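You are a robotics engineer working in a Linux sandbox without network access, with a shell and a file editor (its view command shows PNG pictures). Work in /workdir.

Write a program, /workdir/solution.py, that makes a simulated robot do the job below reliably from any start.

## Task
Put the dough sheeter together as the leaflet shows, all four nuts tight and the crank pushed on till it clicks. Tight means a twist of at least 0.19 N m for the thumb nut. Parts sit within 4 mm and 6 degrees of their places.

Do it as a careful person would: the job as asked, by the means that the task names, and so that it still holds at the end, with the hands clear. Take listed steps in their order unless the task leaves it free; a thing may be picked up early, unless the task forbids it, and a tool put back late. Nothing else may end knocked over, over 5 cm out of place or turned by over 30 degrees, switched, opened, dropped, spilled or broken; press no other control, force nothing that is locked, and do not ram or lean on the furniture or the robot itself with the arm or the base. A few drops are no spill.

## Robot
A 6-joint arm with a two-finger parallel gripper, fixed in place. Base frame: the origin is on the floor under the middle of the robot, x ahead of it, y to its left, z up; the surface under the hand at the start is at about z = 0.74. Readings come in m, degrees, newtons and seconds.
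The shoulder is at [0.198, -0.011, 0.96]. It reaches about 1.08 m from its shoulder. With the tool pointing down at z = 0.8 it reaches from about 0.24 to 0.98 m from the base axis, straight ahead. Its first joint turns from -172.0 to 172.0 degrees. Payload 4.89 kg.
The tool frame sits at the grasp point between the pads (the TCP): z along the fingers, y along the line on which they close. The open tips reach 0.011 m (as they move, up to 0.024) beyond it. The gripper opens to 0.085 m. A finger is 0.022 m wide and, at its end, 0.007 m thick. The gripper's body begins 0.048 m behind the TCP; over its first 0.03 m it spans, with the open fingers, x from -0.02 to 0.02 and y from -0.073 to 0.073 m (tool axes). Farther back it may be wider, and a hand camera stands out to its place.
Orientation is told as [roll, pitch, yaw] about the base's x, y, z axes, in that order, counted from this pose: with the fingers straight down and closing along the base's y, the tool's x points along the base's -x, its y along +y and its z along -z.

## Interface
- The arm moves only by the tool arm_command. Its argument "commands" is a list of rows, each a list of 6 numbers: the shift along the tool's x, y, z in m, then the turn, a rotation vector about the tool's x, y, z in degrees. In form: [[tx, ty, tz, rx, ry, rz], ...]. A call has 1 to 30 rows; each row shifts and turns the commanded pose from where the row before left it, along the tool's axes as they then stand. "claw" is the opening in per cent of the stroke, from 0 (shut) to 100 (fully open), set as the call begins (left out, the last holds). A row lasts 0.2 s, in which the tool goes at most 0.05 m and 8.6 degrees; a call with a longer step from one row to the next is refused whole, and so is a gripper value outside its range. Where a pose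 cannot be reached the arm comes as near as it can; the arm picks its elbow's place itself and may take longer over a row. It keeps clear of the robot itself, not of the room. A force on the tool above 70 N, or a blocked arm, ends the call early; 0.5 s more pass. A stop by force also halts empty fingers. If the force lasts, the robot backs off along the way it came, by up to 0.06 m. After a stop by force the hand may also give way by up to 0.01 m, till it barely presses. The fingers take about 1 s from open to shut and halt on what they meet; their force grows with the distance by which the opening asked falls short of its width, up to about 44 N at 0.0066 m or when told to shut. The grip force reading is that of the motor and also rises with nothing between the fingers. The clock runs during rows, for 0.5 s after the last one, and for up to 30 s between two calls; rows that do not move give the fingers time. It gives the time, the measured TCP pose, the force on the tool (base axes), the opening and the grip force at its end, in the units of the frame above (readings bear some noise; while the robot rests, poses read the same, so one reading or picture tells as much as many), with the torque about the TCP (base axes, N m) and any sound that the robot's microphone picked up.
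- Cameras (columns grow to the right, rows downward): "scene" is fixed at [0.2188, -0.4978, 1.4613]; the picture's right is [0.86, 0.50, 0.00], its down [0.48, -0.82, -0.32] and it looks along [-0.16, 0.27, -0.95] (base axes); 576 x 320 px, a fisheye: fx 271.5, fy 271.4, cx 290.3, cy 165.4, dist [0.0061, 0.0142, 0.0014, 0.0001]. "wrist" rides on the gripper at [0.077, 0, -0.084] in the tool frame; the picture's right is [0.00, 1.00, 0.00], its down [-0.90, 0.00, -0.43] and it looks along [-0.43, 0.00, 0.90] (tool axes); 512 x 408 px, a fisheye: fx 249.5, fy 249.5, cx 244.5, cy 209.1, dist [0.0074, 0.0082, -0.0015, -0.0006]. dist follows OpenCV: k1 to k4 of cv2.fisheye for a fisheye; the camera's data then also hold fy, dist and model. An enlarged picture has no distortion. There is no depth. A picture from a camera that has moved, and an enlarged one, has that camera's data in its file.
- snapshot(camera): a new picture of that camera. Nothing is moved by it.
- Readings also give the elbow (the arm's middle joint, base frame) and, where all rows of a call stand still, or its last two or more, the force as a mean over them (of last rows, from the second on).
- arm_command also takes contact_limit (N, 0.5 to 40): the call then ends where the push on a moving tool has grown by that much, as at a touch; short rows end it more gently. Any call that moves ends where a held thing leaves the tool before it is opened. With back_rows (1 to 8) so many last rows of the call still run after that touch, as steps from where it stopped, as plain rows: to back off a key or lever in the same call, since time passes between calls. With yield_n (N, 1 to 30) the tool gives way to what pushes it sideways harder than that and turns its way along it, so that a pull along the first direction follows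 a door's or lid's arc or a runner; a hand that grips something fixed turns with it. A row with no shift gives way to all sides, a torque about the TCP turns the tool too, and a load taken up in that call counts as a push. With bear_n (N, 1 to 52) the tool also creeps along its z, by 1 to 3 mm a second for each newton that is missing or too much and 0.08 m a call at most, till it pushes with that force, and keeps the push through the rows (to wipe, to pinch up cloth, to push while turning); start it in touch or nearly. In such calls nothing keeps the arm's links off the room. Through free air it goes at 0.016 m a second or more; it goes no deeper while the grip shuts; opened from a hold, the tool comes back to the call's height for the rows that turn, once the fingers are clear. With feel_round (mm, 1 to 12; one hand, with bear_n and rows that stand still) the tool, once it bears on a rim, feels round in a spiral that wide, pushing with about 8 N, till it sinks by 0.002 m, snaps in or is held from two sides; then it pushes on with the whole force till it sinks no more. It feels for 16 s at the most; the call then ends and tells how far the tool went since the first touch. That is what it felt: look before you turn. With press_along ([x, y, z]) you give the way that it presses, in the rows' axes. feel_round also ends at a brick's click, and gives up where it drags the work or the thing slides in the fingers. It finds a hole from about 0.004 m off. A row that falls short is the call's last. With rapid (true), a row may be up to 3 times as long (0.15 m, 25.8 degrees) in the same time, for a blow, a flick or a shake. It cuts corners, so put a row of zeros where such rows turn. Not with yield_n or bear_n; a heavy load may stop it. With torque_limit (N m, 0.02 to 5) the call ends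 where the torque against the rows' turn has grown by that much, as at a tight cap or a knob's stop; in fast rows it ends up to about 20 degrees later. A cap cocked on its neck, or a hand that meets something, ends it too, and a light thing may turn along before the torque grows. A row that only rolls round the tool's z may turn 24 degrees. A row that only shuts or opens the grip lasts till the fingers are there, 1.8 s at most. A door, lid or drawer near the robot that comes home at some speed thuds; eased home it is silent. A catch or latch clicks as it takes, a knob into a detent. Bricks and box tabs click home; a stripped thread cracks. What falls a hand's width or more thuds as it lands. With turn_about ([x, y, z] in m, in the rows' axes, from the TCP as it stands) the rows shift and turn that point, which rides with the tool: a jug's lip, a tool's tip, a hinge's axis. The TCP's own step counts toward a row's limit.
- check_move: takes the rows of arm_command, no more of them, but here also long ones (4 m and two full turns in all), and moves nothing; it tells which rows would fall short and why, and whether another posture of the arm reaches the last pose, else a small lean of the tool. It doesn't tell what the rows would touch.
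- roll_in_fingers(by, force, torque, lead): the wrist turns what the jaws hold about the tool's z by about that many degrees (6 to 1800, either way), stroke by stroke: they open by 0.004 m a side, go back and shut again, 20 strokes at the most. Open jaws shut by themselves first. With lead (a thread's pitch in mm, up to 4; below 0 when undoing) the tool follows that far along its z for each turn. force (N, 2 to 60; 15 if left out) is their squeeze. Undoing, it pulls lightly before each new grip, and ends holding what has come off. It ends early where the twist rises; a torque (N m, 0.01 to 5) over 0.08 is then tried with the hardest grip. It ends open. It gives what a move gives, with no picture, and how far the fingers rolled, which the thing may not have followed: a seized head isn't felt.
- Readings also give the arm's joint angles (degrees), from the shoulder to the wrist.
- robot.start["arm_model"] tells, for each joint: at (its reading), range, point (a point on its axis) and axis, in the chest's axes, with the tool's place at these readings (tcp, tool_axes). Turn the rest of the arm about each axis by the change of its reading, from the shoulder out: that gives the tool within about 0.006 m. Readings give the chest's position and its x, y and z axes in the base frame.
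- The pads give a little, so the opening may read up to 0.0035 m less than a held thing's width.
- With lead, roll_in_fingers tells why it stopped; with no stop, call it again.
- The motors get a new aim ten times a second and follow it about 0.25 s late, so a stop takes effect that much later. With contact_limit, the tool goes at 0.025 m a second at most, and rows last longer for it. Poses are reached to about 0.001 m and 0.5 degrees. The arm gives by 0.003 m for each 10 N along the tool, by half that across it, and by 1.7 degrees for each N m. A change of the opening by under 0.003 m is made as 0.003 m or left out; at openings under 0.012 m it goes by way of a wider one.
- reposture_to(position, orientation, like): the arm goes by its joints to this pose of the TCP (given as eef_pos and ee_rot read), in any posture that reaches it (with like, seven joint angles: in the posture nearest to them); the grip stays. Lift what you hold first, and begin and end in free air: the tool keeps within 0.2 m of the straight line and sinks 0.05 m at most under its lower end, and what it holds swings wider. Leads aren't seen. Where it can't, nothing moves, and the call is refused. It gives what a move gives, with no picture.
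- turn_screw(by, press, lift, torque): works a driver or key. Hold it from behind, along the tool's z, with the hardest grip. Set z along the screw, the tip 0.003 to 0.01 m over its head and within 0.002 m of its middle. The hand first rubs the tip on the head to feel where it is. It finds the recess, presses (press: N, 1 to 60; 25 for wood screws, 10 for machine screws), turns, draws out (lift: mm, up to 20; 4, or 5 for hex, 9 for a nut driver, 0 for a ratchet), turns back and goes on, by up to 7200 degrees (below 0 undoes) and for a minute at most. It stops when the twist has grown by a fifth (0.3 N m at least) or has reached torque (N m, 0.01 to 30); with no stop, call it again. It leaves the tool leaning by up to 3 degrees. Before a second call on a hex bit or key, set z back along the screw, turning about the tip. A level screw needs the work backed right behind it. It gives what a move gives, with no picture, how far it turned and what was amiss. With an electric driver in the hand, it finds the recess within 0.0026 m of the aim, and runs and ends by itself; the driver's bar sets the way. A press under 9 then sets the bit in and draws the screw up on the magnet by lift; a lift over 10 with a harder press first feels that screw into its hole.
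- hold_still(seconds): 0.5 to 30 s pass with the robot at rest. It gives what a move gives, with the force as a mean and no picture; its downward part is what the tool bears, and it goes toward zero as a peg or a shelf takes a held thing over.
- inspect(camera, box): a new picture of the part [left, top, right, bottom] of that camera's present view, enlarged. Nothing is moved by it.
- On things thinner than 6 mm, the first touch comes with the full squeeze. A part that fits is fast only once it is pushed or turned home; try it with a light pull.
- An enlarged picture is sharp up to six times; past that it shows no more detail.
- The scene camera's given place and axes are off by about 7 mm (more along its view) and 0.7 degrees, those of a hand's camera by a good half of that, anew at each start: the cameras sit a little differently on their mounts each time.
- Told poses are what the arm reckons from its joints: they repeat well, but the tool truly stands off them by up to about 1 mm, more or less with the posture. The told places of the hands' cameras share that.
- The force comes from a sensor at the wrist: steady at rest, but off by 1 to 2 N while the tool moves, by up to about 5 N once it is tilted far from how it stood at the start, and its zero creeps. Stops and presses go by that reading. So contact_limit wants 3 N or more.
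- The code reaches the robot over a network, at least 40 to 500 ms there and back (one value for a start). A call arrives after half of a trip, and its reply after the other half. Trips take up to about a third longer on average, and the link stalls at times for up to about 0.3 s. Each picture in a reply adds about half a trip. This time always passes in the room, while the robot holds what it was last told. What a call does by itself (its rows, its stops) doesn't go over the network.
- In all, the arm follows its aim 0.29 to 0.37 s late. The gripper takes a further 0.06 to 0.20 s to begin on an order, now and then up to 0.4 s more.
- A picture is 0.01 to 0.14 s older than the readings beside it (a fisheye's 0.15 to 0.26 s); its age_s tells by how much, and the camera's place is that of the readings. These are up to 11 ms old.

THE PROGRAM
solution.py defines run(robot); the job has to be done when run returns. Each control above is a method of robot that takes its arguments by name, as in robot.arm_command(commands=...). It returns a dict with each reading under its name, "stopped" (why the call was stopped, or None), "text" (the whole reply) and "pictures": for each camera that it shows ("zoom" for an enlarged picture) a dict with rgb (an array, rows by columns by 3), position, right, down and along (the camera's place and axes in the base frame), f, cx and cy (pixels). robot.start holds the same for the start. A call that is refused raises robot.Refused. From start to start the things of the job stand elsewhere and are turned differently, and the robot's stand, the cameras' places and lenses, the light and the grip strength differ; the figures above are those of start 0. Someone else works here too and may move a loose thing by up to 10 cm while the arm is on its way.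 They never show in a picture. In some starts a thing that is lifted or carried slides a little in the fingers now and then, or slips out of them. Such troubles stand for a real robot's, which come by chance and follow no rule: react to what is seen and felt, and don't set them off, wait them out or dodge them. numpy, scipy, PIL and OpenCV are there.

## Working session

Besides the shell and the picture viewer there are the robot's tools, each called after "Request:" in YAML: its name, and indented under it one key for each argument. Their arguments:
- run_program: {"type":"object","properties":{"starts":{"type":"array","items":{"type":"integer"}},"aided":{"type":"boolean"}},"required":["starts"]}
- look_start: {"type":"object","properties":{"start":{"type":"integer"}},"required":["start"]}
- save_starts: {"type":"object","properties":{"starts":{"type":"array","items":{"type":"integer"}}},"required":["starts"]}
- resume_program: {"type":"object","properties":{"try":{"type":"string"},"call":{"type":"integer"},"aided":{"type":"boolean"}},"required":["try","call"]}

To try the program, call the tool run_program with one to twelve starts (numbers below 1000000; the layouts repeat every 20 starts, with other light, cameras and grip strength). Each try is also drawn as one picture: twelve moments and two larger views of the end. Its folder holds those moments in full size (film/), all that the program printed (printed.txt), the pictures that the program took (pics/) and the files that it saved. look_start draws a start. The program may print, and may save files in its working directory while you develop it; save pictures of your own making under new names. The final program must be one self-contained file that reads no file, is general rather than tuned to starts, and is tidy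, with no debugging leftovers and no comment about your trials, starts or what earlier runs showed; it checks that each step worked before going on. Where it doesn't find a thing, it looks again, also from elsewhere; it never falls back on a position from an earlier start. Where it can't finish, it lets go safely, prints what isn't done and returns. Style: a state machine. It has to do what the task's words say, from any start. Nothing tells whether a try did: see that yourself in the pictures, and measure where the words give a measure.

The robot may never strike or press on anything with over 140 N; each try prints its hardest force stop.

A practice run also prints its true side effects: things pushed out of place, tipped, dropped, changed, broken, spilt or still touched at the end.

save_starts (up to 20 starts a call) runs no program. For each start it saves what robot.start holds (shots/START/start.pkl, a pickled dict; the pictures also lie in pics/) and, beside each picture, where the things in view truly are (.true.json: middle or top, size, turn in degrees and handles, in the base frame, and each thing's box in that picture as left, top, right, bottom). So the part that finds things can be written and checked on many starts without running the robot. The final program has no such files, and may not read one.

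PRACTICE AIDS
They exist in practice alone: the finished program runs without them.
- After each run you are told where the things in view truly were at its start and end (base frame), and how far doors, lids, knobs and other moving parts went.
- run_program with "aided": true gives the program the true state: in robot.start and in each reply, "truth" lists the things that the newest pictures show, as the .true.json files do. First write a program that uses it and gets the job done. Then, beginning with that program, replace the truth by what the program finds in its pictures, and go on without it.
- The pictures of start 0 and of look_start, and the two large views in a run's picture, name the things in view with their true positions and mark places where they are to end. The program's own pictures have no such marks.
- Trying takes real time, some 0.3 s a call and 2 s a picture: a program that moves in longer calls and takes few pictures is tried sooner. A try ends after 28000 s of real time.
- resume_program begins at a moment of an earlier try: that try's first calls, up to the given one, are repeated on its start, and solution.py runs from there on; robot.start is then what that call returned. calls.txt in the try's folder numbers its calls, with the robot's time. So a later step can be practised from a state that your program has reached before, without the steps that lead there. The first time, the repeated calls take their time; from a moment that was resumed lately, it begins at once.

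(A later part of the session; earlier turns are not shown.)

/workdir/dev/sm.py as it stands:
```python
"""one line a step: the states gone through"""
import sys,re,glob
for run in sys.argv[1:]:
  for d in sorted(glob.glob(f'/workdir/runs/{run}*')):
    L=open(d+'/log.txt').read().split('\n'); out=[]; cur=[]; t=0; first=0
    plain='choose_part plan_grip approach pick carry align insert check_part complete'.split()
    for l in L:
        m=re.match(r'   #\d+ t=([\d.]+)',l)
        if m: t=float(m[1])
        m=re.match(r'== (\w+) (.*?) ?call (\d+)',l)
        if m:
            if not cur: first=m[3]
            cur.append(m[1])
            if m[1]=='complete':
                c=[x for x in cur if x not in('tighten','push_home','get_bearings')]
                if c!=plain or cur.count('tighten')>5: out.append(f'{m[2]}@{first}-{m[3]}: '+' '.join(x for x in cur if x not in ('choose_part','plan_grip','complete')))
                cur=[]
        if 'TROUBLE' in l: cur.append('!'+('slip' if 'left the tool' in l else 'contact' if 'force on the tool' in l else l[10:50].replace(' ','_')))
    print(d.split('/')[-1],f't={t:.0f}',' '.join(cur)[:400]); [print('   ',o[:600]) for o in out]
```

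Request:
run_program:
  starts: [5,16,18,14,8,11]

```text
start 5: the program ran to its end; ended at 1525 s after 512 calls; force stops 0; side effects: none; picture: runs/022_start5/film.png
truly, at the start (base frame, m): sheeter frame middle [0.463, -0.546, 0.811], turned -139.0 degrees; short bearing block middle [0.579, -0.454, 0.752], turned 9.0 degrees; tall bearing block middle [0.638, -0.52, 0.763], turned 104.0 degrees; clamp bar middle [0.413, -0.324, 0.751], turned 18.0 degrees; short bearing block middle [0.273, -0.521, 0.752], turned 87.0 degrees; tall bearing block middle [0.275, -0.655, 0.763], turned -72.0 degrees; clamp bar middle [0.396, -0.68, 0.751], turned -129.0 degrees; white roller middle [0.684, -0.193, 0.771], turned -31.0 degrees; blue roller middle [0.609, -0.156, 0.771], turned -31.0 degrees; green dough table middle [0.803, -0.28, 0.753], turned 62.0 degrees; white dough table middle [0.249, -0.855, 0.753], turned 66.0 degrees; finger guard middle [0.157, -0.649, 0.756], turned 38.0 degrees; thumb nut middle [0.567, -0.35, 0.749], turned 121.0 degrees; thumb nut middle [0.504, -0.28, 0.749], turned -92.0 degrees; thumb nut middle [0.489, -0.734, 0.749], turned -70.0 degrees; thumb nut middle [0.294, -0.714, 0.749], turned -8.0 degrees
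truly, at the end (base frame, m): sheeter frame middle [0.463, -0.546, 0.811], turned -139.0 degrees; short bearing block middle [0.522, -0.495, 0.797], turned 41.0 degrees; tall bearing block middle [0.522, -0.494, 0.833], turned 41.0 degrees; clamp bar middle [0.522, -0.494, 0.868], turned -139.0 degrees; short bearing block middle [0.404, -0.597, 0.797], turned 41.0 degrees; tall bearing block middle [0.405, -0.596, 0.833], turned 41.0 degrees; clamp bar middle [0.405, -0.597, 0.868], turned 41.0 degrees; white roller middle [0.466, -0.543, 0.802], turned -49.0 degrees; blue roller middle [0.462, -0.547, 0.849], turned 131.0 degrees; green dough table middle [0.508, -0.597, 0.831], turned 41.0 degrees; white dough table middle [0.418, -0.494, 0.831], turned -139.0 degrees; finger guard middle [0.463, -0.545, 0.885], turned 41.0 degrees; thumb nut middle [0.541, -0.516, 0.878], turned 104.0 degrees; thumb nut middle [0.503, -0.472, 0.878], turned -113.0 degrees; thumb nut middle [0.424, -0.619, 0.878], turned -61.0 degrees; thumb nut middle [0.386, -0.575, 0.878], turned 25.0 degrees
Setback: the arm was stopped: stopped in row 13: the force on the tool changed by as much as was asked; the commanded pose now lies on the row's line, as far along as the tool got
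Setback: the arm was stopped: stopped in row 13: the force on the tool changed by as much as was asked; the commanded pose now lies on the row's line, as far along as the tool got
The dough sheeter is put together.

start 16: the program ran to its end; ended at 1400 s after 458 calls; force stops 0; side effects: none; picture: runs/022_start16/film.png
truly, at the start (base frame, m): sheeter frame middle [0.565, -0.405, 0.811], turned -145.0 degrees; short bearing block middle [0.595, -0.204, 0.752], turned -110.0 degrees; tall bearing block middle [0.793, -0.377, 0.763], turned -170.0 degrees; clamp bar middle [0.495, -0.177, 0.751], turned -173.0 degrees; short bearing block middle [0.375, -0.381, 0.752], turned 55.0 degrees; tall bearing block middle [0.475, -0.59, 0.763], turned 34.0 degrees; clamp bar middle [0.373, -0.691, 0.751], turned 149.0 degrees; white roller middle [0.688, -0.097, 0.771], turned -55.0 degrees; blue roller middle [0.634, -0.033, 0.771], turned -55.0 degrees; green dough table middle [0.892, -0.156, 0.753], turned -103.0 degrees; white dough table middle [0.211, -0.659, 0.753], turned 146.0 degrees; finger guard middle [0.165, -0.463, 0.756], turned 64.0 degrees; thumb nut middle [0.331, -0.446, 0.749], turned 154.0 degrees; thumb nut middle [0.339, -0.538, 0.749], turned 78.0 degrees; sheeter crank middle [0.4, -0.279, 0.751], turned -54.0 degrees; roller rest middle [0.661, -0.066, 0.757], turned -145.0 degrees
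truly, at the end (base frame, m): sheeter frame middle [0.565, -0.405, 0.811], turned -145.0 degrees; short bearing block middle [0.628, -0.359, 0.797], turned -145.0 degrees; tall bearing block middle [0.628, -0.359, 0.833], turned -145.0 degrees; clamp bar middle [0.628, -0.359, 0.868], turned -144.0 degrees; short bearing block middle [0.501, -0.45, 0.797], turned 36.0 degrees; tall bearing block middle [0.501, -0.45, 0.833], turned 35.0 degrees; clamp bar middle [0.501, -0.45, 0.868], turned 35.0 degrees; white roller middle [0.568, -0.402, 0.802], turned -54.0 degrees; blue roller middle [0.563, -0.406, 0.849], turned 125.0 degrees; green dough table middle [0.604, -0.46, 0.831], turned 36.0 degrees; white dough table middle [0.526, -0.349, 0.831], turned -145.0 degrees; finger guard middle [0.565, -0.405, 0.885], turned -145.0 degrees; thumb nut middle [0.645, -0.383, 0.878], turned 137.0 degrees; thumb nut middle [0.611, -0.336, 0.878], turned 28.0 degrees; thumb nut middle [0.484, -0.426, 0.878], turned 140.0 degrees; thumb nut middle [0.518, -0.474, 0.878], turned 63.0 degrees
Setback: the arm was stopped: stopped in row 4: the held thing left the tool; the commanded pose is now the measured one
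The dough sheeter is put together.

start 18: the program ran to its end; ended at 1352 s after 437 calls; force stops 0; side effects: none; picture: runs/022_start18/film.png
truly, at the start (base frame, m): sheeter frame middle [0.47, -0.563, 0.811], turned 144.0 degrees; short bearing block middle [0.468, -0.362, 0.752], turned 53.0 degrees; tall bearing block middle [0.653, -0.458, 0.763], turned -22.0 degrees; clamp bar middle [0.59, -0.407, 0.751], turned 12.0 degrees; short bearing block middle [0.205, -0.483, 0.752], turned 94.0 degrees; tall bearing block middle [0.411, -0.812, 0.763], turned 114.0 degrees; clamp bar middle [0.323, -0.625, 0.751], turned -135.0 degrees; white roller middle [0.632, -0.21, 0.771], turned -44.0 degrees; blue roller middle [0.567, -0.156, 0.771], turned -44.0 degrees; green dough table middle [0.845, -0.375, 0.753], turned 114.0 degrees; white dough table middle [0.245, -0.724, 0.753], turned -133.0 degrees; finger guard middle [0.106, -0.644, 0.756], turned -172.0 degrees; thumb nut middle [0.706, -0.396, 0.749], turned 134.0 degrees; thumb nut middle [0.416, -0.338, 0.749], turned -71.0 degrees; thumb nut middle [0.349, -0.781, 0.749], turned 119.0 degrees; thumb nut middle [0.453, -0.747, 0.749], turned -160.0 degrees
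truly, at the end (base frame, m): sheeter frame middle [0.47, -0.564, 0.811], turned 144.0 degrees; clamp bar middle [0.533, -0.61, 0.868], turned -36.0 degrees; short bearing block middle [0.407, -0.517, 0.797], turned 144.0 degrees; tall bearing block middle [0.408, -0.518, 0.833], turned 144.0 degrees; clamp bar middle [0.408, -0.518, 0.868], turned 143.0 degrees; white roller middle [0.473, -0.566, 0.802], turned -126.0 degrees; blue roller middle [0.469, -0.563, 0.849], turned 54.0 degrees; green dough table middle [0.43, -0.619, 0.831], turned -36.0 degrees; white dough table middle [0.51, -0.509, 0.831], turned 144.0 degrees; finger guard middle [0.471, -0.564, 0.885], turned -36.0 degrees; thumb nut middle [0.55, -0.586, 0.878], turned 39.0 degrees; thumb nut middle [0.425, -0.494, 0.878], turned -141.0 degrees; thumb nut middle [0.39, -0.541, 0.878], turned 69.0 degrees; thumb nut middle [0.516, -0.633, 0.878], turned 131.0 degrees; sheeter crank middle [0.362, -0.484, 0.816], turned -125.0 degrees; sheeter leaflet middle [0.662, -0.779, 0.873], turned -131.0 degrees
The dough sheeter is put together.

start 14: the program ran to its end; ended at 1756 s after 930 calls; force stops 0; side effects: none; picture: runs/022_start14/film.png
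truly, at the start (base frame, m): sheeter frame middle [0.413, -0.465, 0.811], turned 55.0 degrees; short bearing block middle [0.103, -0.39, 0.752], turned 129.0 degrees; tall bearing block middle [0.388, -0.26, 0.763], turned 130.0 degrees; clamp bar middle [0.311, -0.271, 0.751], turned 143.0 degrees; short bearing block middle [0.08, -0.443, 0.752], turned -32.0 degrees; tall bearing block middle [0.261, -0.685, 0.763], turned -24.0 degrees; clamp bar middle [0.187, -0.48, 0.751], turned -21.0 degrees; white roller middle [0.494, -0.15, 0.771], turned -46.0 degrees; blue roller middle [0.43, -0.095, 0.771], turned -46.0 degrees; green dough table middle [0.774, -0.262, 0.753], turned 13.0 degrees; white dough table middle [0.125, -0.646, 0.753], turned -115.0 degrees; finger guard middle [-0.017, -0.546, 0.756], turned -168.0 degrees; thumb nut middle [0.625, -0.381, 0.749], turned 27.0 degrees; thumb nut middle [0.616, -0.293, 0.749], turned -62.0 degrees; thumb nut middle [0.291, -0.61, 0.749], turned 121.0 degrees; thumb nut middle [0.345, -0.702, 0.749], turned -163.0 degrees
truly, at the end (base frame, m): sheeter frame middle [0.413, -0.465, 0.811], turned 55.0 degrees; tall bearing block middle [0.459, -0.402, 0.833], turned -125.0 degrees; clamp bar middle [0.459, -0.402, 0.868], turned 55.0 degrees; short bearing block middle [0.459, -0.402, 0.797], turned 55.0 degrees; clamp bar middle [0.368, -0.529, 0.868], turned -124.0 degrees; white roller middle [0.411, -0.469, 0.802], turned 145.0 degrees; blue roller middle [0.415, -0.463, 0.849], turned 145.0 degrees; green dough table middle [0.774, -0.262, 0.753], turned 13.0 degrees; white dough table middle [0.125, -0.646, 0.753], turned -115.0 degrees; finger guard middle [-0.017, -0.546, 0.756], turned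 -168.0 degrees; thumb nut middle [0.482, -0.418, 0.881], turned 42.0 degrees; thumb nut middle [0.616, -0.293, 0.749], turned -62.0 degrees; thumb nut middle [0.344, -0.512, 0.878], turned 163.0 degrees; thumb nut middle [0.345, -0.702, 0.749], turned -163.0 degrees; sheeter crank middle [0.208, -0.346, 0.751], turned -71.0 degrees
Setback: the thumb nut was not found
Setback: the thumb nut was not found
Setback: the thumb nut was not found
Setback: the thumb nut was not found
Setback: the thumb nut was not found
Setback: the thumb nut was not found
Setback: the thumb nut was not found
Setback: the thumb nut was not found
Setback: the thumb nut was not found
Not done: thumb nut, thumb nut, thumb nut, white dough table, green dough table, finger guard, crank

start 8: the program ran to its end; ended at 1499 s after 422 calls; force stops 0; side effects: none; picture: runs/022_start8/film.png
truly, at the start (base frame, m): sheeter frame middle [0.612, -0.47, 0.811], turned -135.0 degrees; short bearing block middle [0.571, -0.191, 0.752], turned 84.0 degrees; tall bearing block middle [0.553, -0.316, 0.763], turned -144.0 degrees; clamp bar middle [0.667, -0.281, 0.751], turned -170.0 degrees; short bearing block middle [0.442, -0.428, 0.752], turned -172.0 degrees; tall bearing block middle [0.62, -0.651, 0.763], turned -5.0 degrees; clamp bar middle [0.341, -0.429, 0.751], turned 7.0 degrees; white roller middle [0.784, -0.133, 0.771], turned -45.0 degrees; blue roller middle [0.719, -0.079, 0.771], turned -45.0 degrees; green dough table middle [0.89, -0.321, 0.753], turned 31.0 degrees; white dough table middle [0.403, -0.591, 0.753], turned -167.0 degrees; finger guard middle [0.231, -0.548, 0.756], turned -149.0 degrees; thumb nut middle [0.723, -0.598, 0.749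], turned 152.0 degrees; thumb nut middle [0.765, -0.245, 0.749], turned 76.0 degrees; thumb nut middle [0.505, -0.776, 0.749], turned 76.0 degrees; thumb nut middle [0.743, -0.545, 0.749], turned -10.0 degrees
truly, at the end (base frame, m): sheeter frame middle [0.611, -0.47, 0.811], turned -135.0 degrees; short bearing block middle [0.556, -0.525, 0.797], turned 45.0 degrees; tall bearing block middle [0.667, -0.415, 0.833], turned -135.0 degrees; clamp bar middle [0.667, -0.415, 0.868], turned -135.0 degrees; short bearing block middle [0.667, -0.415, 0.797], turned -135.0 degrees; tall bearing block middle [0.556, -0.525, 0.833], turned 45.0 degrees; clamp bar middle [0.557, -0.525, 0.868], turned -135.0 degrees; white roller middle [0.614, -0.467, 0.802], turned -45.0 degrees; blue roller middle [0.61, -0.471, 0.849], turned 135.0 degrees; green dough table middle [0.66, -0.518, 0.831], turned 45.0 degrees; white dough table middle [0.564, -0.421, 0.831], turned -135.0 degrees; finger guard middle [0.611, -0.47, 0.885], turned -135.0 degrees; thumb nut middle [0.536, -0.505, 0.878], turned 153.0 degrees; thumb nut middle [0.646, -0.394, 0.878], turned 22.0 degrees; thumb nut middle [0.577, -0.546, 0.878], turned 79.0 degrees; thumb nut middle [0.687, -0.436, 0.878], turned -59.0 degrees
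The dough sheeter is put together.

start 11: the program ran to its end; ended at 1376 s after 428 calls; force stops 0; side effects: none; picture: runs/022_start11/film.png
truly, at the start (base frame, m): sheeter frame middle [0.469, -0.569, 0.811], turned -137.0 degrees; short bearing block middle [0.558, -0.288, 0.752], turned -53.0 degrees; tall bearing block middle [0.358, -0.333, 0.763], turned -6.0 degrees; clamp bar middle [0.544, -0.374, 0.751], turned -131.0 degrees; short bearing block middle [0.271, -0.552, 0.752], turned -159.0 degrees; tall bearing block middle [0.395, -0.703, 0.763], turned -27.0 degrees; clamp bar middle [0.375, -0.799, 0.751], turned 155.0 degrees; white roller middle [0.669, -0.192, 0.771], turned -45.0 degrees; blue roller middle [0.605, -0.137, 0.771], turned -45.0 degrees; green dough table middle [0.709, -0.297, 0.753], turned -136.0 degrees; white dough table middle [0.22, -0.747, 0.753], turned -146.0 degrees; finger guard middle [0.073, -0.692, 0.756], turned -157.0 degrees; thumb nut middle [0.4, -0.44, 0.749], turned -140.0 degrees; thumb nut middle [0.8, -0.391, 0.749], turned -142.0 degrees; thumb nut middle [0.186, -0.575, 0.749], turned 96.0 degrees; thumb nut middle [0.302, -0.882, 0.749], turned 3.0 degrees
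truly, at the end (base frame, m): sheeter frame middle [0.469, -0.569, 0.811], turned -137.0 degrees; short bearing block middle [0.526, -0.516, 0.797], turned -137.0 degrees; tall bearing block middle [0.412, -0.622, 0.833], turned 43.0 degrees; clamp bar middle [0.526, -0.516, 0.868], turned -137.0 degrees; short bearing block middle [0.412, -0.623, 0.797], turned -137.0 degrees; tall bearing block middle [0.526, -0.515, 0.833], turned -137.0 degrees; clamp bar middle [0.413, -0.623, 0.868], turned 43.0 degrees; white roller middle [0.472, -0.567, 0.802], turned -47.0 degrees; blue roller middle [0.468, -0.57, 0.849], turned 133.0 degrees; green dough table middle [0.516, -0.619, 0.831], turned 43.0 degrees; white dough table middle [0.422, -0.52, 0.831], turned -136.0 degrees; finger guard middle [0.469, -0.57, 0.885], turned -137.0 degrees; thumb nut middle [0.546, -0.537, 0.878], turned -124.0 degrees; thumb nut middle [0.506, -0.495, 0.878], turned -166.0 degrees; thumb nut middle [0.393, -0.601, 0.878], turned 131.0 degrees; thumb nut middle [0.432, -0.644, 0.878], turned 31.0 degrees
The dough sheeter is put together.
```

```bash
cd /workdir && python3 dev/sm.py 022 && for s in 5 16 18 8 11; do echo "--- $s"; grep -A60 "== approach crank" runs/022_start$s/log.txt | grep "gripped\|held 0\|frame 0\|  at \|push \|placed\|CONTACT\|force on the tool" | sed 's/np.float64//g; s/\[ */[/g; s/  */ /g' | cut -c1-110 ; grep -A40 "== finish" runs/022_start$s/log.txt | grep "placed\|frame 0" | sed 's/\[ */[/g; s/  */ /g'; done
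```

```text
022_start11 t=1375 finish
    short block@0-59: get_bearings approach pick carry align insert check_depth check_part
    short block@59-79: approach pick carry align insert check_depth check_part
    white roller@79-100: approach pick carry align insert check_depth check_part
    tall block@100-120: approach pick carry align insert check_depth check_part
    tall block@120-140: approach pick carry align insert check_depth check_part
    blue roller@140-160: approach pick carry align insert check_depth check_part
    clamp bar@160-180: approach pick carry align insert check_depth check_part
    clamp bar@180-200: approach pick carry align insert check_depth check_part
    thumb nut@200-236: approach pick carry align insert check_depth tighten tighten tighten tighten check_part
    thumb nut@236-271: approach pick carry align insert check_depth tighten tighten tighten tighten check_part
    thumb nut@271-305: approach pick carry align insert check_depth tighten tighten tighten tighten check_part
    thumb nut@305-341: approach pick carry align insert check_depth tighten tighten tighten tighten check_part
    white dough table@341-361: approach pick carry align insert check_depth check_part
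    green dough table@361-382: approach pick carry align insert check_depth check_part
    finger guard@382-402: approach pick carry align insert check_depth check_part
    crank@402-425: approach pick carry align insert check_depth push_home check_part
022_start14 t=1756 choose_part plan_grip approach pick carry align insert check_depth tighten tighten look_around !the_thumb_nut_was_not_found recover look_around !the_thumb_nut_was_not_found recover look_around !the_thumb_nut_was_not_found recover look_around !the_thumb_nut_was_not_found recover look_around !the_thumb_nut_was_not_found recover look_around !the_thumb_nut_was_not_found recover look_around !the_thumb_
    short block@0-60: get_bearings approach pick carry align insert check_depth check_part
    short block@60-80: approach pick carry align insert check_depth check_part
    white roller@80-102: approach pick carry align insert check_depth check_part
    tall block@102-122: approach pick carry align insert check_depth check_part
    tall block@122-142: approach pick carry align insert check_depth check_part
    blue roller@142-163: approach pick carry align insert check_depth check_part
    clamp bar@163-186: approach pick carry align insert check_depth feel_round check_depth check_part
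    clamp bar@186-206: approach pick carry align insert check_depth check_part
    thumb nut@206-241: approach pick carry align insert check_depth tighten tighten tighten tighten check_part
022_start16 t=1399 finish
    short block@0-59: get_bearings approach pick carry align insert check_depth check_part
    short block@59-111: approach pick carry !slip recover look_around approach pick carry align insert check_depth check_part
    white roller@111-132: approach pick carry align insert check_depth check_part
    tall block@132-152: approach pick carry align insert check_depth check_part
    tall block@152-173: approach pick carry align insert check_depth check_part
    blue roller@173-193: approach pick carry align insert check_depth check_part
    clamp bar@193-213: approach pick carry align insert check_depth check_part
    clamp bar@213-233: approach pick carry align insert check_depth check_part
    thumb nut@233-268: approach pick carry align insert check_depth tighten tighten tighten tighten check_part
    thumb nut@268-302: approach pick carry align insert check_depth tighten tighten tighten tighten check_part
    thumb nut@302-336: approach pick carry align insert check_depth tighten tighten tighten tighten check_part
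    thumb nut@336-370: approach pick carry align insert check_depth tighten tighten tighten tighten check_part
    white dough table@370-393: approach pick carry align insert check_depth feel_round check_depth check_part
    green dough table@393-413: approach pick carry align insert check_depth check_part
    finger guard@413-433: approach pick carry align insert check_depth check_part
    crank@433-455: approach pick carry align insert check_depth push_home check_part
022_start18 t=1352 finish
    short block@0-62: get_bearings approach pick carry align insert check_depth check_part
    short block@62-82: approach pick carry align insert check_depth check_part
    white roller@82-103: approach pick carry align insert check_depth check_part
    tall block@103-123: approach pick carry align insert check_depth check_part
    tall block@123-143: approach pick carry align insert check_depth check_part
    blue roller@143-163: approach pick carry align insert check_depth check_part
    clamp bar@163-183: approach pick carry align insert check_depth check_part
    clamp bar@183-203: approach pick carry align insert check_depth check_part
    thumb nut@203-240: approach pick carry align insert check_depth feel_round check_depth tighten tighten tighten tighten check_part
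    thumb nut@240-277: approach pick carry align insert check_depth feel_round check_depth tighten tighten tighten tighten check_part
    thumb nut@277-314: approach pick carry align insert check_depth feel_round check_depth tighten tighten tighten tighten check_part
    thumb nut@314-349: approach pick carry align insert check_depth tighten tighten tighten tighten check_part
    white dough table@349-372: approach pick carry align insert check_depth feel_round check_depth check_part
    green dough table@372-392: approach pick carry align insert check_depth check_part
    finger guard@392-412: approach pick carry align insert check_depth check_part
    crank@412-434: approach pick carry align insert check_depth push_home check_part
022_start5 t=1525 finish
    short block@0-87: get_bearings approach pick set_down look_again approach pick carry align insert check_depth check_part
    short block@87-107: approach pick carry align insert check_depth check_part
    white roller@107-128: approach pick carry align insert check_depth check_part
    tall block@128-148: approach pick carry align insert check_depth check_part
    tall block@148-168: approach pick carry align insert check_depth check_part
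    blue roller@168-188: approach pick carry align insert check_depth check_part
    clamp bar@188-208: approach pick carry align insert check_depth check_part
    clamp bar@208-287: approach pick !contact recover look_around approach pick !contact recover look_around approach pick carry align insert check_depth check_part
    thumb nut@287-322: approach pick carry align insert check_depth tighten tighten tighten tighten check_part
    thumb nut@322-356: approach pick carry align insert check_depth tighten tighten tighten tighten check_part
    thumb nut@356-390: approach pick carry align insert check_depth tighten tighten tighten tighten check_part
    thumb nut@390-426: approach pick carry align insert check_depth tighten tighten tighten tighten check_part
    white dough table@426-446: approach pick carry align insert check_depth check_part
    green dough table@446-466: approach pick carry align insert check_depth check_part
    finger guard@466-486: approach pick carry align insert check_depth check_part
    crank@486-509: approach pick carry align insert check_depth push_home check_part
022_start8 t=1498 finish
    short block@0-59: get_bearings approach pick carry align insert check_depth check_part
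    short block@59-79: approach pick carry align insert check_depth check_part
    white roller@79-100: approach pick carry align insert check_depth check_part
    tall block@100-120: approach pick carry align insert check_depth check_part
    tall block@120-140: approach pick carry align insert check_depth check_part
    blue roller@140-160: approach pick carry align insert check_depth check_part
    clamp bar@160-180: approach pick carry align insert check_depth check_part
    clamp bar@180-200: approach pick carry align insert check_depth check_part
    thumb nut@200-235: approach pick carry align insert check_depth tighten tighten tighten tighten check_part
    thumb nut@235-269: approach pick carry align insert check_depth tighten tighten tighten tighten check_part
    thumb nut@269-303: approach pick carry align insert check_depth tighten tighten tighten tighten check_part
    thumb nut@303-337: approach pick carry align insert check_depth tighten tighten tighten tighten check_part
    white dough table@337-357: approach pick carry align insert check_depth check_part
    green dough table@357-377: approach pick carry align insert check_depth check_part
    finger guard@377-397: approach pick carry align insert check_depth check_part
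    crank@397-419: approach pick carry align insert check_depth push_home check_part
--- 5
 gripped 0.022 [-0.35 0.33 0.6 -0.01 -0.1 0.15]
 held 0.76 [-0.81 0.4 -0.02 1.97 3.06 0.18]
 frame 0.49 [-1. 0.08 1.34 -0.11 0.22 -0.19]
 at [1.67 0.36 -0.51 0.13 -0.02 -0. ] [-0.9 -0.5 -1.2]
 push -0.8 [-5.5 -3.3 -0.7] True
 frame 0.56 [0.4 0.03 0.06 0.03 0.05 0.29]
 placed finger guard 0.78 [-0.37 -0.56 0.73 0.19 0.29 0.2 ]
 placed green dough table 1.0 [-0.04 -0.15 0.1 -0.1 0.12 0.13]
 placed white dough table 0.76 [0.21 -0.12 0.13 0.38 -0.47 -0.11]
--- 16
 gripped 0.022 [0.16 0.27 -0.04 -0.01 0.1 0.14]
 held 0.75 [-0.49 -0.15 0.11 0.02 -1.29 -0.19]
 frame 0.59 [0.81 -0.09 1.19 0.07 -0.25 0.18]
 at [1.83 0.04 -0.1 -0.02 -0.09 -0. ] [-1.6 -0.2 -2.8]
 push -1.5 [-4. -3. -3.2] True
 frame 0.62 [-0.2 -0.11 0.28 -0.01 0.09 -0.1 ]
 placed finger guard 0.81 [-0.48 0.5 0.34 -0.09 0.66 0.46]
 placed green dough table 0.84 [0.62 0.38 0.05 -0.47 -0.34 0.61]
 placed white dough table 0.78 [-0.44 0.38 0.13 -0.25 -0.42 -0. ]
--- 18
 gripped 0.0218 [-0.43 1.12 0.07 0.08 -0. -0.23]
 held 0.72 [0.41 -0.35 -0.02 -0.69 0.3 -0.39]
 frame 0.64 [0.43 0.23 1.3 0.09 -0.3 -0.08]
 at [1.63 0.3 0.42 -0.03 -0.02 -0.25] [-0.1 -0.5 -2.6]
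 push -0.9 [-7.1 4.1 -2.4] True
 placed crank 0.74 [-1.38 -0.5 -0.44 179.49 0.2 -0.55]
 frame 0.56 [-0.87 -0.15 -0.55 -0.05 0.34 -0.02]
 placed finger guard 0.71 [-0.78 -0.26 0.58 1.19 0.55 0.01]
 placed green dough table 0.81 [0.08 0.07 0.03 -0.99 -0.03 0.16]
 placed white dough table 0.78 [0.56 -0.43 -0.66 -0.57 0.22 0.04]
--- 8
 gripped 0.0218 [-0.35 -0.03 -0.08 0.01 -0.1 -0.19]
 held 0.76 [-1.45 -0.16 -0.35 -0.59 0.83 0.2 ]
 frame 0.55 [-0.46 -0.48 1.04 -0.05 0.2 0.05]
 at [2.49 0.01 -0.27 0.22 -0.14 -0.24] [-0.3 -1.1 -0.8]
 push -1.3 [-4.3 -4.2 -1.4] True
 placed crank 0.74 [-1.88 0.45 -0.22 -89.53 -0. 0.12]
 frame 0.6 [-0.16 0.37 0.07 -0.06 -0.05 0.06]
 placed finger guard 0.83 [-0.17 -0.42 0.64 -0.13 0.55 0.33]
 placed green dough table 0.93 [0.24 0.67 0.16 -0.07 -0.49 0.21]
 placed white dough table 0.74 [-0.77 -0.51 0.38 -0. -0.29 -0.32]
--- 11
 gripped 0.0221 [0.08 1.02 0.04 0.01 0. -0.16]
 held 0.76 [-0.15 -0.9 0.07 -0.49 0.79 0.46]
 frame 0.57 [-0.76 -0.43 1.34 -0.08 0.11 -0.26]
 at [1.81 -0.78 -0.21 0.34 0.02 0.16] [0.3 -0.3 -1.4]
 push -1.9 [-2.2 -2.5 -1.1] False
 push -2.2 [-7.5 -8.9 -2. ] True
 frame 0.63 [-0.09 0.75 0.25 0.06 0.03 0.32]
 placed finger guard 0.83 [0.82 0.6 0.58 -0.16 0.19 -0. ]
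 placed green dough table 0.87 [-1.14 -0.14 0.17 -0.62 0.97 0.44]
 placed white dough table 0.77 [0.22 -0.13 -0.16 0.2 -0.46 0.28]
```

```bash
cd /workdir && wc -l src/*.py dev/*.py && cat src/80_job.py
```

```text
   178 src/10_geometry.py
   165 src/20_parts.py
   208 src/30_vision.py
   342 src/40_finder.py
   185 src/50_arm.py
   205 src/60_bench.py
   232 src/70_steps.py
   400 src/80_job.py
     4 src/90_run.py
    18 dev/_r.py
    57 dev/base.py
    55 dev/devlog.py
     6 dev/ed.py
    67 dev/lib.py
    25 dev/m_frame.py
    53 dev/m_parts.py
     9 dev/mont.py
     4 dev/r0.py
    17 dev/r1.py
     6 dev/show.py
    19 dev/sm.py
     4 dev/t1.py
    23 dev/t2.py
    24 dev/t3.py
    21 dev/t4.py
    31 dev/t5.py
     6 dev/t6.py
     9 dev/t7.py
    16 dev/t8.py
    16 dev/truth.py
    17 dev/undefined.py
     3 dev/x1.py
    18 dev/x2.py
    29 dev/x3.py
  2472 total


# ---------------------------------------------------------------- the job

HOVER = 0.015
MOST_SETBACKS, MOST_STATES = 8, 90


class Job:
    """A state machine: each state is a method that returns the next state."""

    def __init__(self, robot):
        self.arm = Arm(robot)
        self.bench = Bench(self.arm)
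        self.planner = Planner(self.bench)
        self.todo = list(STEPS)
        self.unchecked = [step for step in STEPS if step.kind in (WHITE_TABLE, GREEN_TABLE, GUARD)]
        self.part = self.plan = self.held = self.taken_at = None
        self.fastened = False
        self.setbacks = self.misses = self.states = 0

    @property
    def step(self):
        return self.todo[0]

    def run(self, state=None):
        state = state or self.get_bearings
        while state and self.setbacks <= MOST_SETBACKS and self.states <= MOST_STATES:
            log("==", state.__name__, self.step.kind.name if self.todo else "", f"call {_N['call'] - 1}")  # DEV
            dev_state(self, state)  # DEV
            self.states += 1
            try:
                state = state()
            except (Trouble, self.arm.robot.Refused) as trouble:
                print(f"Setback: {trouble}")
                log("  TROUBLE", trouble)  # DEV
                self.setbacks += 1
                state = self.recover
        if state:
            self.give_up()

    # -------- ways

    def way_up(self, tool):
        """Poses from this one up to the height at which the hand and its load pass over the sheeter."""
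        links, top = self.arm.links, max(thing.corners[:, 2].max() for thing in self.bench.sheeter)
        bottom = lowest(hand_shape(0.02), tool)
        if self.held is not None:
            bottom = min(bottom, lowest(self.part.kind.shape, tool @ self.held))
        height = top + 0.03 - bottom
        if height < 0.005:
            return []
        high = links.drawn_in(raised(tool, height))
        if height < 0.07 or np.allclose(high[:2, 3], tool[:2, 3]):
            return [high]
        return [links.drawn_in(raised(tool, 0.06), 0.002), high]

    def rise(self):
        way = self.way_up(self.arm.aim)
        if way:
            self.arm.move(*way, step=0.025)

    def travel_over(self, goal, **options):
        """Go up, across and to a stand over the goal."""
        over = (self.way_up(goal) or [goal])[-1]
        self.arm.move(*self.way_up(self.arm.aim), over, step=0.045 if self.held is None else 0.035, **options)

    def come_down(self, goal):
        """Come down from over the goal, the last part of the way ready to stop at a touch."""
        way = self.way_up(goal)[-2::-1]
        if way:
            self.arm.move(*way)
        self.arm.move(goal, step=0.005, contact_limit=8)

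    def before_grip(self, gap):
        """The pose on the way to the grip at which the finger tips are this far from the part."""
        grip = self.plan.grip
        tool = self.part.place @ grip.entry
        nearest = apply(inverse(tool), self.part.corners)[:, 2].min()
        return backed_off(tool, tip_depth(grip.width) - nearest + gap)

    def put_pose(self, short, berth=0.0):
        place = self.bench.frame.place @ self.step.short_of(short, berth) @ self.plan.put_turn
        return self.arm.links.leaned_in(place @ inverse(self.held))

    # -------- the part in the hand

    def holding(self):
        return 0.65 * self.plan.grip.width < self.arm.width < self.plan.grip.width + 3 * MM

    def load(self):
        return Thing(self.part.kind, self.arm.tool @ self.held)

    def left_to_go(self):
        return self.step.left_to_go(inverse(self.bench.frame.place) @ self.load().place)

    def see_held(self, also=()):
        """See how the part sits in the fingers; gives the picture, or None if the part is not made out."""
        self.arm.rest()
        if not self.holding():
            raise Trouble(f"the {self.part.kind.name} slipped out")
        view = self.arm.zoom(np.vstack([self.load().corners, *also]), 25)
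        held, score = fit_held(view, self.part.kind, self.held, self.plan.grip.width)
        if score < DOUBTFUL:
            return None
        self.held = held
        return view

    def let_go(self):
        """Open the fingers a little; the part counts as lying where it then is."""
        self.part.place = self.load().place
        self.bench.loose.append(self.part)
        self.held = None
        self.arm.set_width(self.plan.grip.openings[-1] + MM)

    # -------- states: finding

    def get_bearings(self):
        bench = self.bench
        if not bench.find_frame():
            raise Trouble("the frame was not found")
        views = bench.survey()
        if not bench.calibrate(views):
            raise Trouble("the frame was not made out")
        bench.take_stock(views)
        return self.choose_part

    def choose_part(self):
        """Take the nearest part for the step; of blocks that seem to be the other kind, the least sure one."""
        bench, kind = self.bench, self.step.kind
        goal = bench.frame.place @ self.step.goal
        parts = [thing for thing in bench.loose if thing.kind in alike(kind)]
        if not parts:
            self.part = Thing(kind, goal, 0.0)
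            bench.loose.append(self.part)
            return self.look_around
        self.part = min(parts, key=lambda thing: (thing.kind is not kind and thing.score,
                                                  np.linalg.norm(thing.middle - goal[:3, 3])))
        return self.plan_grip

    def look_around(self):
        """Look for the part around the place where it was, then all over the bench."""
        bench, part = self.bench, self.part
        self.rise()
        self.arm.set_width(FULL_WIDTH)
        if not (bench.find_again(part, bench.views_round(part.middle), part.middle, 0.25)
                or bench.find_again(part, bench.survey(), bench.frame.middle, 0.6)):
            raise Trouble(f"the {part.kind.name} was not found")
        if part.kind is not self.step.kind:
            return self.choose_part
        place = inverse(bench.frame.place) @ part.place
        if part.kind is NUT and self.step.is_met_by(place, THREAD_LENGTH) and not self.fastened:
            self.travel_over(self.turning_pose(0.03), claw=claw_for(TURNING_GRIP.openings[1]))
            return self.tighten
        return self.complete if self.step.is_met_by(place) else self.plan_grip

    def find_sheeter(self):
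        self.rise()
        if not self.bench.find_sheeter():
            raise Trouble("the frame was not found again")
        return self.carry

    # -------- states: taking

    def plan_grip(self):
        planner, part = self.planner, self.part
        self.plan = planner.straight(part, self.step, part.place) or planner.by_way_of_bench(part, self.step)
        if self.plan is None:
            raise Trouble(f"there is no room to grip the {part.kind.name}")
        part.place = self.plan.place
        return self.approach

    def approach(self):
        """See the part from above and again from close by."""
        arm, part = self.arm, self.part
        for close in (False, True):
            gap = max(0.025, self.bench.z + 0.06 - part.corners[:, 2].max())
            hover = arm.links.drawn_in(self.before_grip(gap), 0.003)
            if close:
                arm.move(*self.way_up(hover)[-2::-1], hover)
            else:
                self.travel_over(hover, claw=claw_for(self.plan.opening))
            if close or slant(hover) < 12:
                arm.rest()
                before = part.place
                if not self.bench.track(part, arm.zoom(part.corners, 15)):
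                    return self.look_around
                if part.kind is not self.step.kind:
                    return self.choose_part
                if np.linalg.norm((part.place - before)[:3, 3]) > 0.008 or np.abs(part.place - before).max() > 0.25:
                    return self.plan_grip
        return self.pick

    def pick(self):
        arm, grip = self.arm, self.plan.grip
        self.taken_at = self.part.place @ grip.tool
        self.planner.failed.append(self.taken_at)
        arm.move(self.before_grip(0.004), self.part.place @ grip.entry, self.taken_at, step=0.005, contact_limit=6)
        arm.set_width(0, rows=5)
        log("  gripped", arm.width, fmt6(inverse(self.taken_at) @ arm.tool))  # DEV
        if not self.holding():
            arm.set_width(self.plan.opening)
            raise Trouble(f"the {self.part.kind.name} was not gripped")
        self.planner.failed.pop()
        self.held = shift(*(inverse(arm.tool) @ self.taken_at)[:3, 3] * (1, 0, 1)) @ inverse(grip.tool)
        self.bench.loose.remove(self.part)
        arm.move(raised(arm.aim, 0.02), step=0.008)
        return self.carry if self.plan.lay is None else self.set_down

    def set_down(self):
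        """Put the part on the bench, where the plan has it or else where it came from."""
        arm, lay = self.arm, self.taken_at if self.plan.lay is None else self.plan.lay
        self.travel_over(raised(lay, 0.03))
        self.come_down(raised(lay, 0.03))
        if self.plan.lay is not None and self.see_held():
            lay = lay @ inverse(self.plan.grip.tool) @ inverse(self.held)
        arm.try_move(raised(lay, 0.008), raised(lay, -0.003), step=0.003, contact_limit=4)
        self.let_go()
        arm.move(backed_off(arm.aim, 0.035), step=0.01)
        return self.look_again

    def look_again(self):
        self.rise()
        self.arm.set_width(FULL_WIDTH)
        return self.plan_grip if self.bench.examine(self.part, self.part.middle, [self.part]) else self.look_around

    # -------- states: fitting

    def carry(self):
        hover = self.put_pose(self.step.entry + HOVER, self.step.berth)
        self.travel_over(hover)
        self.come_down(hover)
        return self.align

    def align(self):
        """See the part in the fingers and the frame in the same pictures, and bring the one over the other."""
        arm, bench, step = self.arm, self.bench, self.step
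        close = self.see_held([apply(bench.frame.place @ step.short_of(step.entry - 0.015), step.kind.shape.corners)])
        if close is None:
            return self.set_down
        if not bench.track_frame([arm.snapshot(), close], [self.load()]):
            return self.find_sheeter
        if step.kind is CRANK:
            across = (self.plan.put_turn @ inverse(self.held))[:3, 1]
            self.plan.put_turn = turn("x", -wrap(bearing(across[1:]), 180)) @ self.plan.put_turn
        seat = self.put_pose(0.0)
        if slant(seat) > 20 or not arm.links.reaches(seat, 0) or bench.clearance([seat], arm.width) < -1.5 * MM:
            return self.set_down
        arm.move_exactly(self.put_pose(step.entry + 0.003))
        return self.insert

    def insert(self):
        """Slide the part in, giving way sideways, till it meets its seat."""
        slack = self.step.slack
        self.arm.try_move(self.put_pose(slack - 0.004), step=0.003, contact_limit=8 if slack else 12, yield_n=2)
        return self.check_depth

    def feel_round(self):
        """The part has stopped short, as on a rim: feel for the way in."""
        self.arm.feel_round(self.bench.frame.place[:3, :3] @ self.step.way, 10)
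        return self.check_depth

    def check_depth(self):
        step = self.step
        self.fastened = "snap" in self.arm.text
        log("  at", fmt6(inverse(self.bench.frame.place @ step.goal @ self.plan.put_turn) @ self.load().place), self.arm.force)  # DEV
        if self.left_to_go() > step.slack + 0.0025 or not self.holding():
            self.see_held()
        if self.left_to_go() > step.slack + 0.003:
            self.misses += 1
            return self.feel_round if self.misses % 2 else self.back_out
        if step.kind is CRANK:
            return self.push_home
        self.let_go()
        return self.tighten if step.kind is NUT else self.check_part

    def back_out(self):
        """The part did not go in: draw it out and look again; if that has not helped, take a new grip."""
        way = self.bench.frame.place[:3, :3] @ self.step.way
        out = shift(*-way * max(self.step.entry + 0.005 - self.left_to_go(), 0.005)) @ self.arm.aim
        hover = self.put_pose(self.step.entry + HOVER, self.step.berth)
        self.arm.move(self.arm.links.leaned_in(out), hover, step=0.008)
        return self.align if self.misses % 4 else self.set_down

    def push_home(self):
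        """Push the crank harder and harder till it clicks."""
        arm, way = self.arm, self.bench.frame.place[:3, :3] @ self.step.way
        seat = shift(*way * self.left_to_go()) @ arm.tool
        for beyond in (0.003, 0.007, 0.011, 0.015, 0.019):
            if not self.fastened:
                arm.try_move(shift(*way * beyond) @ seat, step=0.0015, contact_limit=40)
                self.fastened = "snap" in arm.text
                log("  push", round(self.left_to_go() * 1e3, 1), arm.force, self.fastened)  # DEV
        arm.try_move(arm.tool, step=0.003)
        if not self.fastened:
            self.misses += 2
            return self.back_out
        self.let_go()
        return self.check_part

    def turning_pose(self, height):
        """Where the hand turns the step's nut when that is so high on its stud; its jaws lie across the bar."""
        goal = self.bench.frame.place @ self.step.short_of(height)
        tools = [goal @ turn("z", yaw) @ TURNING_GRIP.tool for yaw in (90, -90)]
        return min(tools, key=lambda tool: abs(self.arm.links.solve(tool)[2]))

    def tighten(self):
        """See how high the nut stands on its stud and turn it down, till it is tight on the bar."""
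        arm, bench = self.arm, self.bench
        nuts = [Thing(NUT, bench.frame.place @ self.step.short_of(height * MM)) for height in (0, 2, 4, 6, 8)]
        arm.rest()
        view = arm.zoom(nuts[2].corners, 30)
        nut = best_of(nut.fitted([view], (0.4 * MM, 0.4 * MM, 2 * MM, 0, 0, 0), (2 * MM, MM, 0.6 * MM), bench.sheeter)
                      for nut in nuts)
        height = self.step.left_to_go(inverse(bench.frame.place) @ nut.place)
        log("  nut", round(nut.score, 2), round(height * 1e3, 1), self.fastened)  # DEV
        if nut.score < LIKELY:
            return self.look_around
        if self.fastened and height < 2 * MM:
            return self.check_part
        arm.move_exactly(self.turning_pose(height))
        self.fastened = arm.roll(1080, THREAD_PITCH, NUT_TORQUE)
        return self.tighten

    # -------- states: checking

    def seen_in_place(self, step, view):
        """The step's part as the picture shows it in its place, or None. The crank may have swung round."""
        bench, goal = self.bench, self.bench.frame.place @ step.goal
        others = [thing for thing in bench.sheeter if np.linalg.norm((thing.place - goal)[:3, 3]) > 0.005
                  or thing.kind is not step.kind]
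        rolls = range(0, 360, 10) if step.kind is CRANK else (0,)
        part = best_of(Thing(step.kind, goal @ turn("x", roll)).fitted(
            [view], (MM, MM, MM, 1, 1, 1), (3 * MM, 1.5 * MM, MM), others) for roll in rolls)
        log("  placed", step.kind.name, round(part.score, 2), fmt6(inverse(goal) @ part.place))  # DEV
        return part if part.score > DOUBTFUL and step.is_met_by(inverse(bench.frame.place) @ part.place) else None

    def check_part(self):
        self.rise()
        self.arm.rest(2.0 if self.step.kind is CRANK else 0.5)
        part = self.seen_in_place(self.step, self.arm.zoom(self.part.corners, 30))
        if part is None:
            return self.look_around
        self.part.become(part)
        return self.complete

    def complete(self):
        bench, step = self.bench, self.todo.pop(0)
        bench.loose.remove(self.part)
        bench.fitted.append((step.kind, inverse(bench.frame.place) @ self.part.place if step.kind is CRANK
                             else step.goal))
        self.part, self.fastened, self.planner.failed = None, False, []
        self.setbacks = self.misses = self.states = 0
        return self.choose_part if self.todo else self.finish

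    def finish(self):
        """Take the hand well clear and see that the parts which merely lie on their pins are still there."""
        bench = self.bench
        bench.go_and_rest(bench.poses_round(bench.frame.middle, 0.3)[1])
        view = self.arm.zoom(bench.frame.corners)
        bench.track_frame([view])
        while self.unchecked:
            step = self.unchecked.pop()
            if self.seen_in_place(step, view) is None:
                self.todo, self.part = [step], Thing(step.kind, bench.frame.place @ step.goal)
                bench.fitted = [part for part in bench.fitted if part[0] is not step.kind]
                bench.loose.append(self.part)
                return self.look_around
        print("The dough sheeter is put together.")
        return None

    # -------- states: after a setback

    def recover(self):
        arm = self.arm
        arm.rest()
        arm.aim = arm.tool
        if self.bench.outline is None:
            return self.get_bearings
        if not self.todo:
            return self.finish
        if self.held is not None and self.holding():
            self.rise()
            return self.find_sheeter if self.plan.lay is None and self.setbacks % 2 else self.set_down
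        if self.held is not None:
            self.let_go()
        elif self.way_up(arm.aim):
            arm.move(backed_off(arm.aim, 0.03), step=0.01)
        return self.look_around if self.part else self.choose_part

    def give_up(self):
        """Put down what is held, take the hand clear and tell what is left."""
        try:
            if self.held is not None and self.holding():
                self.set_down()
            if self.bench.frame:
                self.rise()
        except (Trouble, self.arm.robot.Refused) as trouble:
            print(f"Setback: {trouble}")
        print("Not done: " + ", ".join(step.kind.name for step in self.todo))
```

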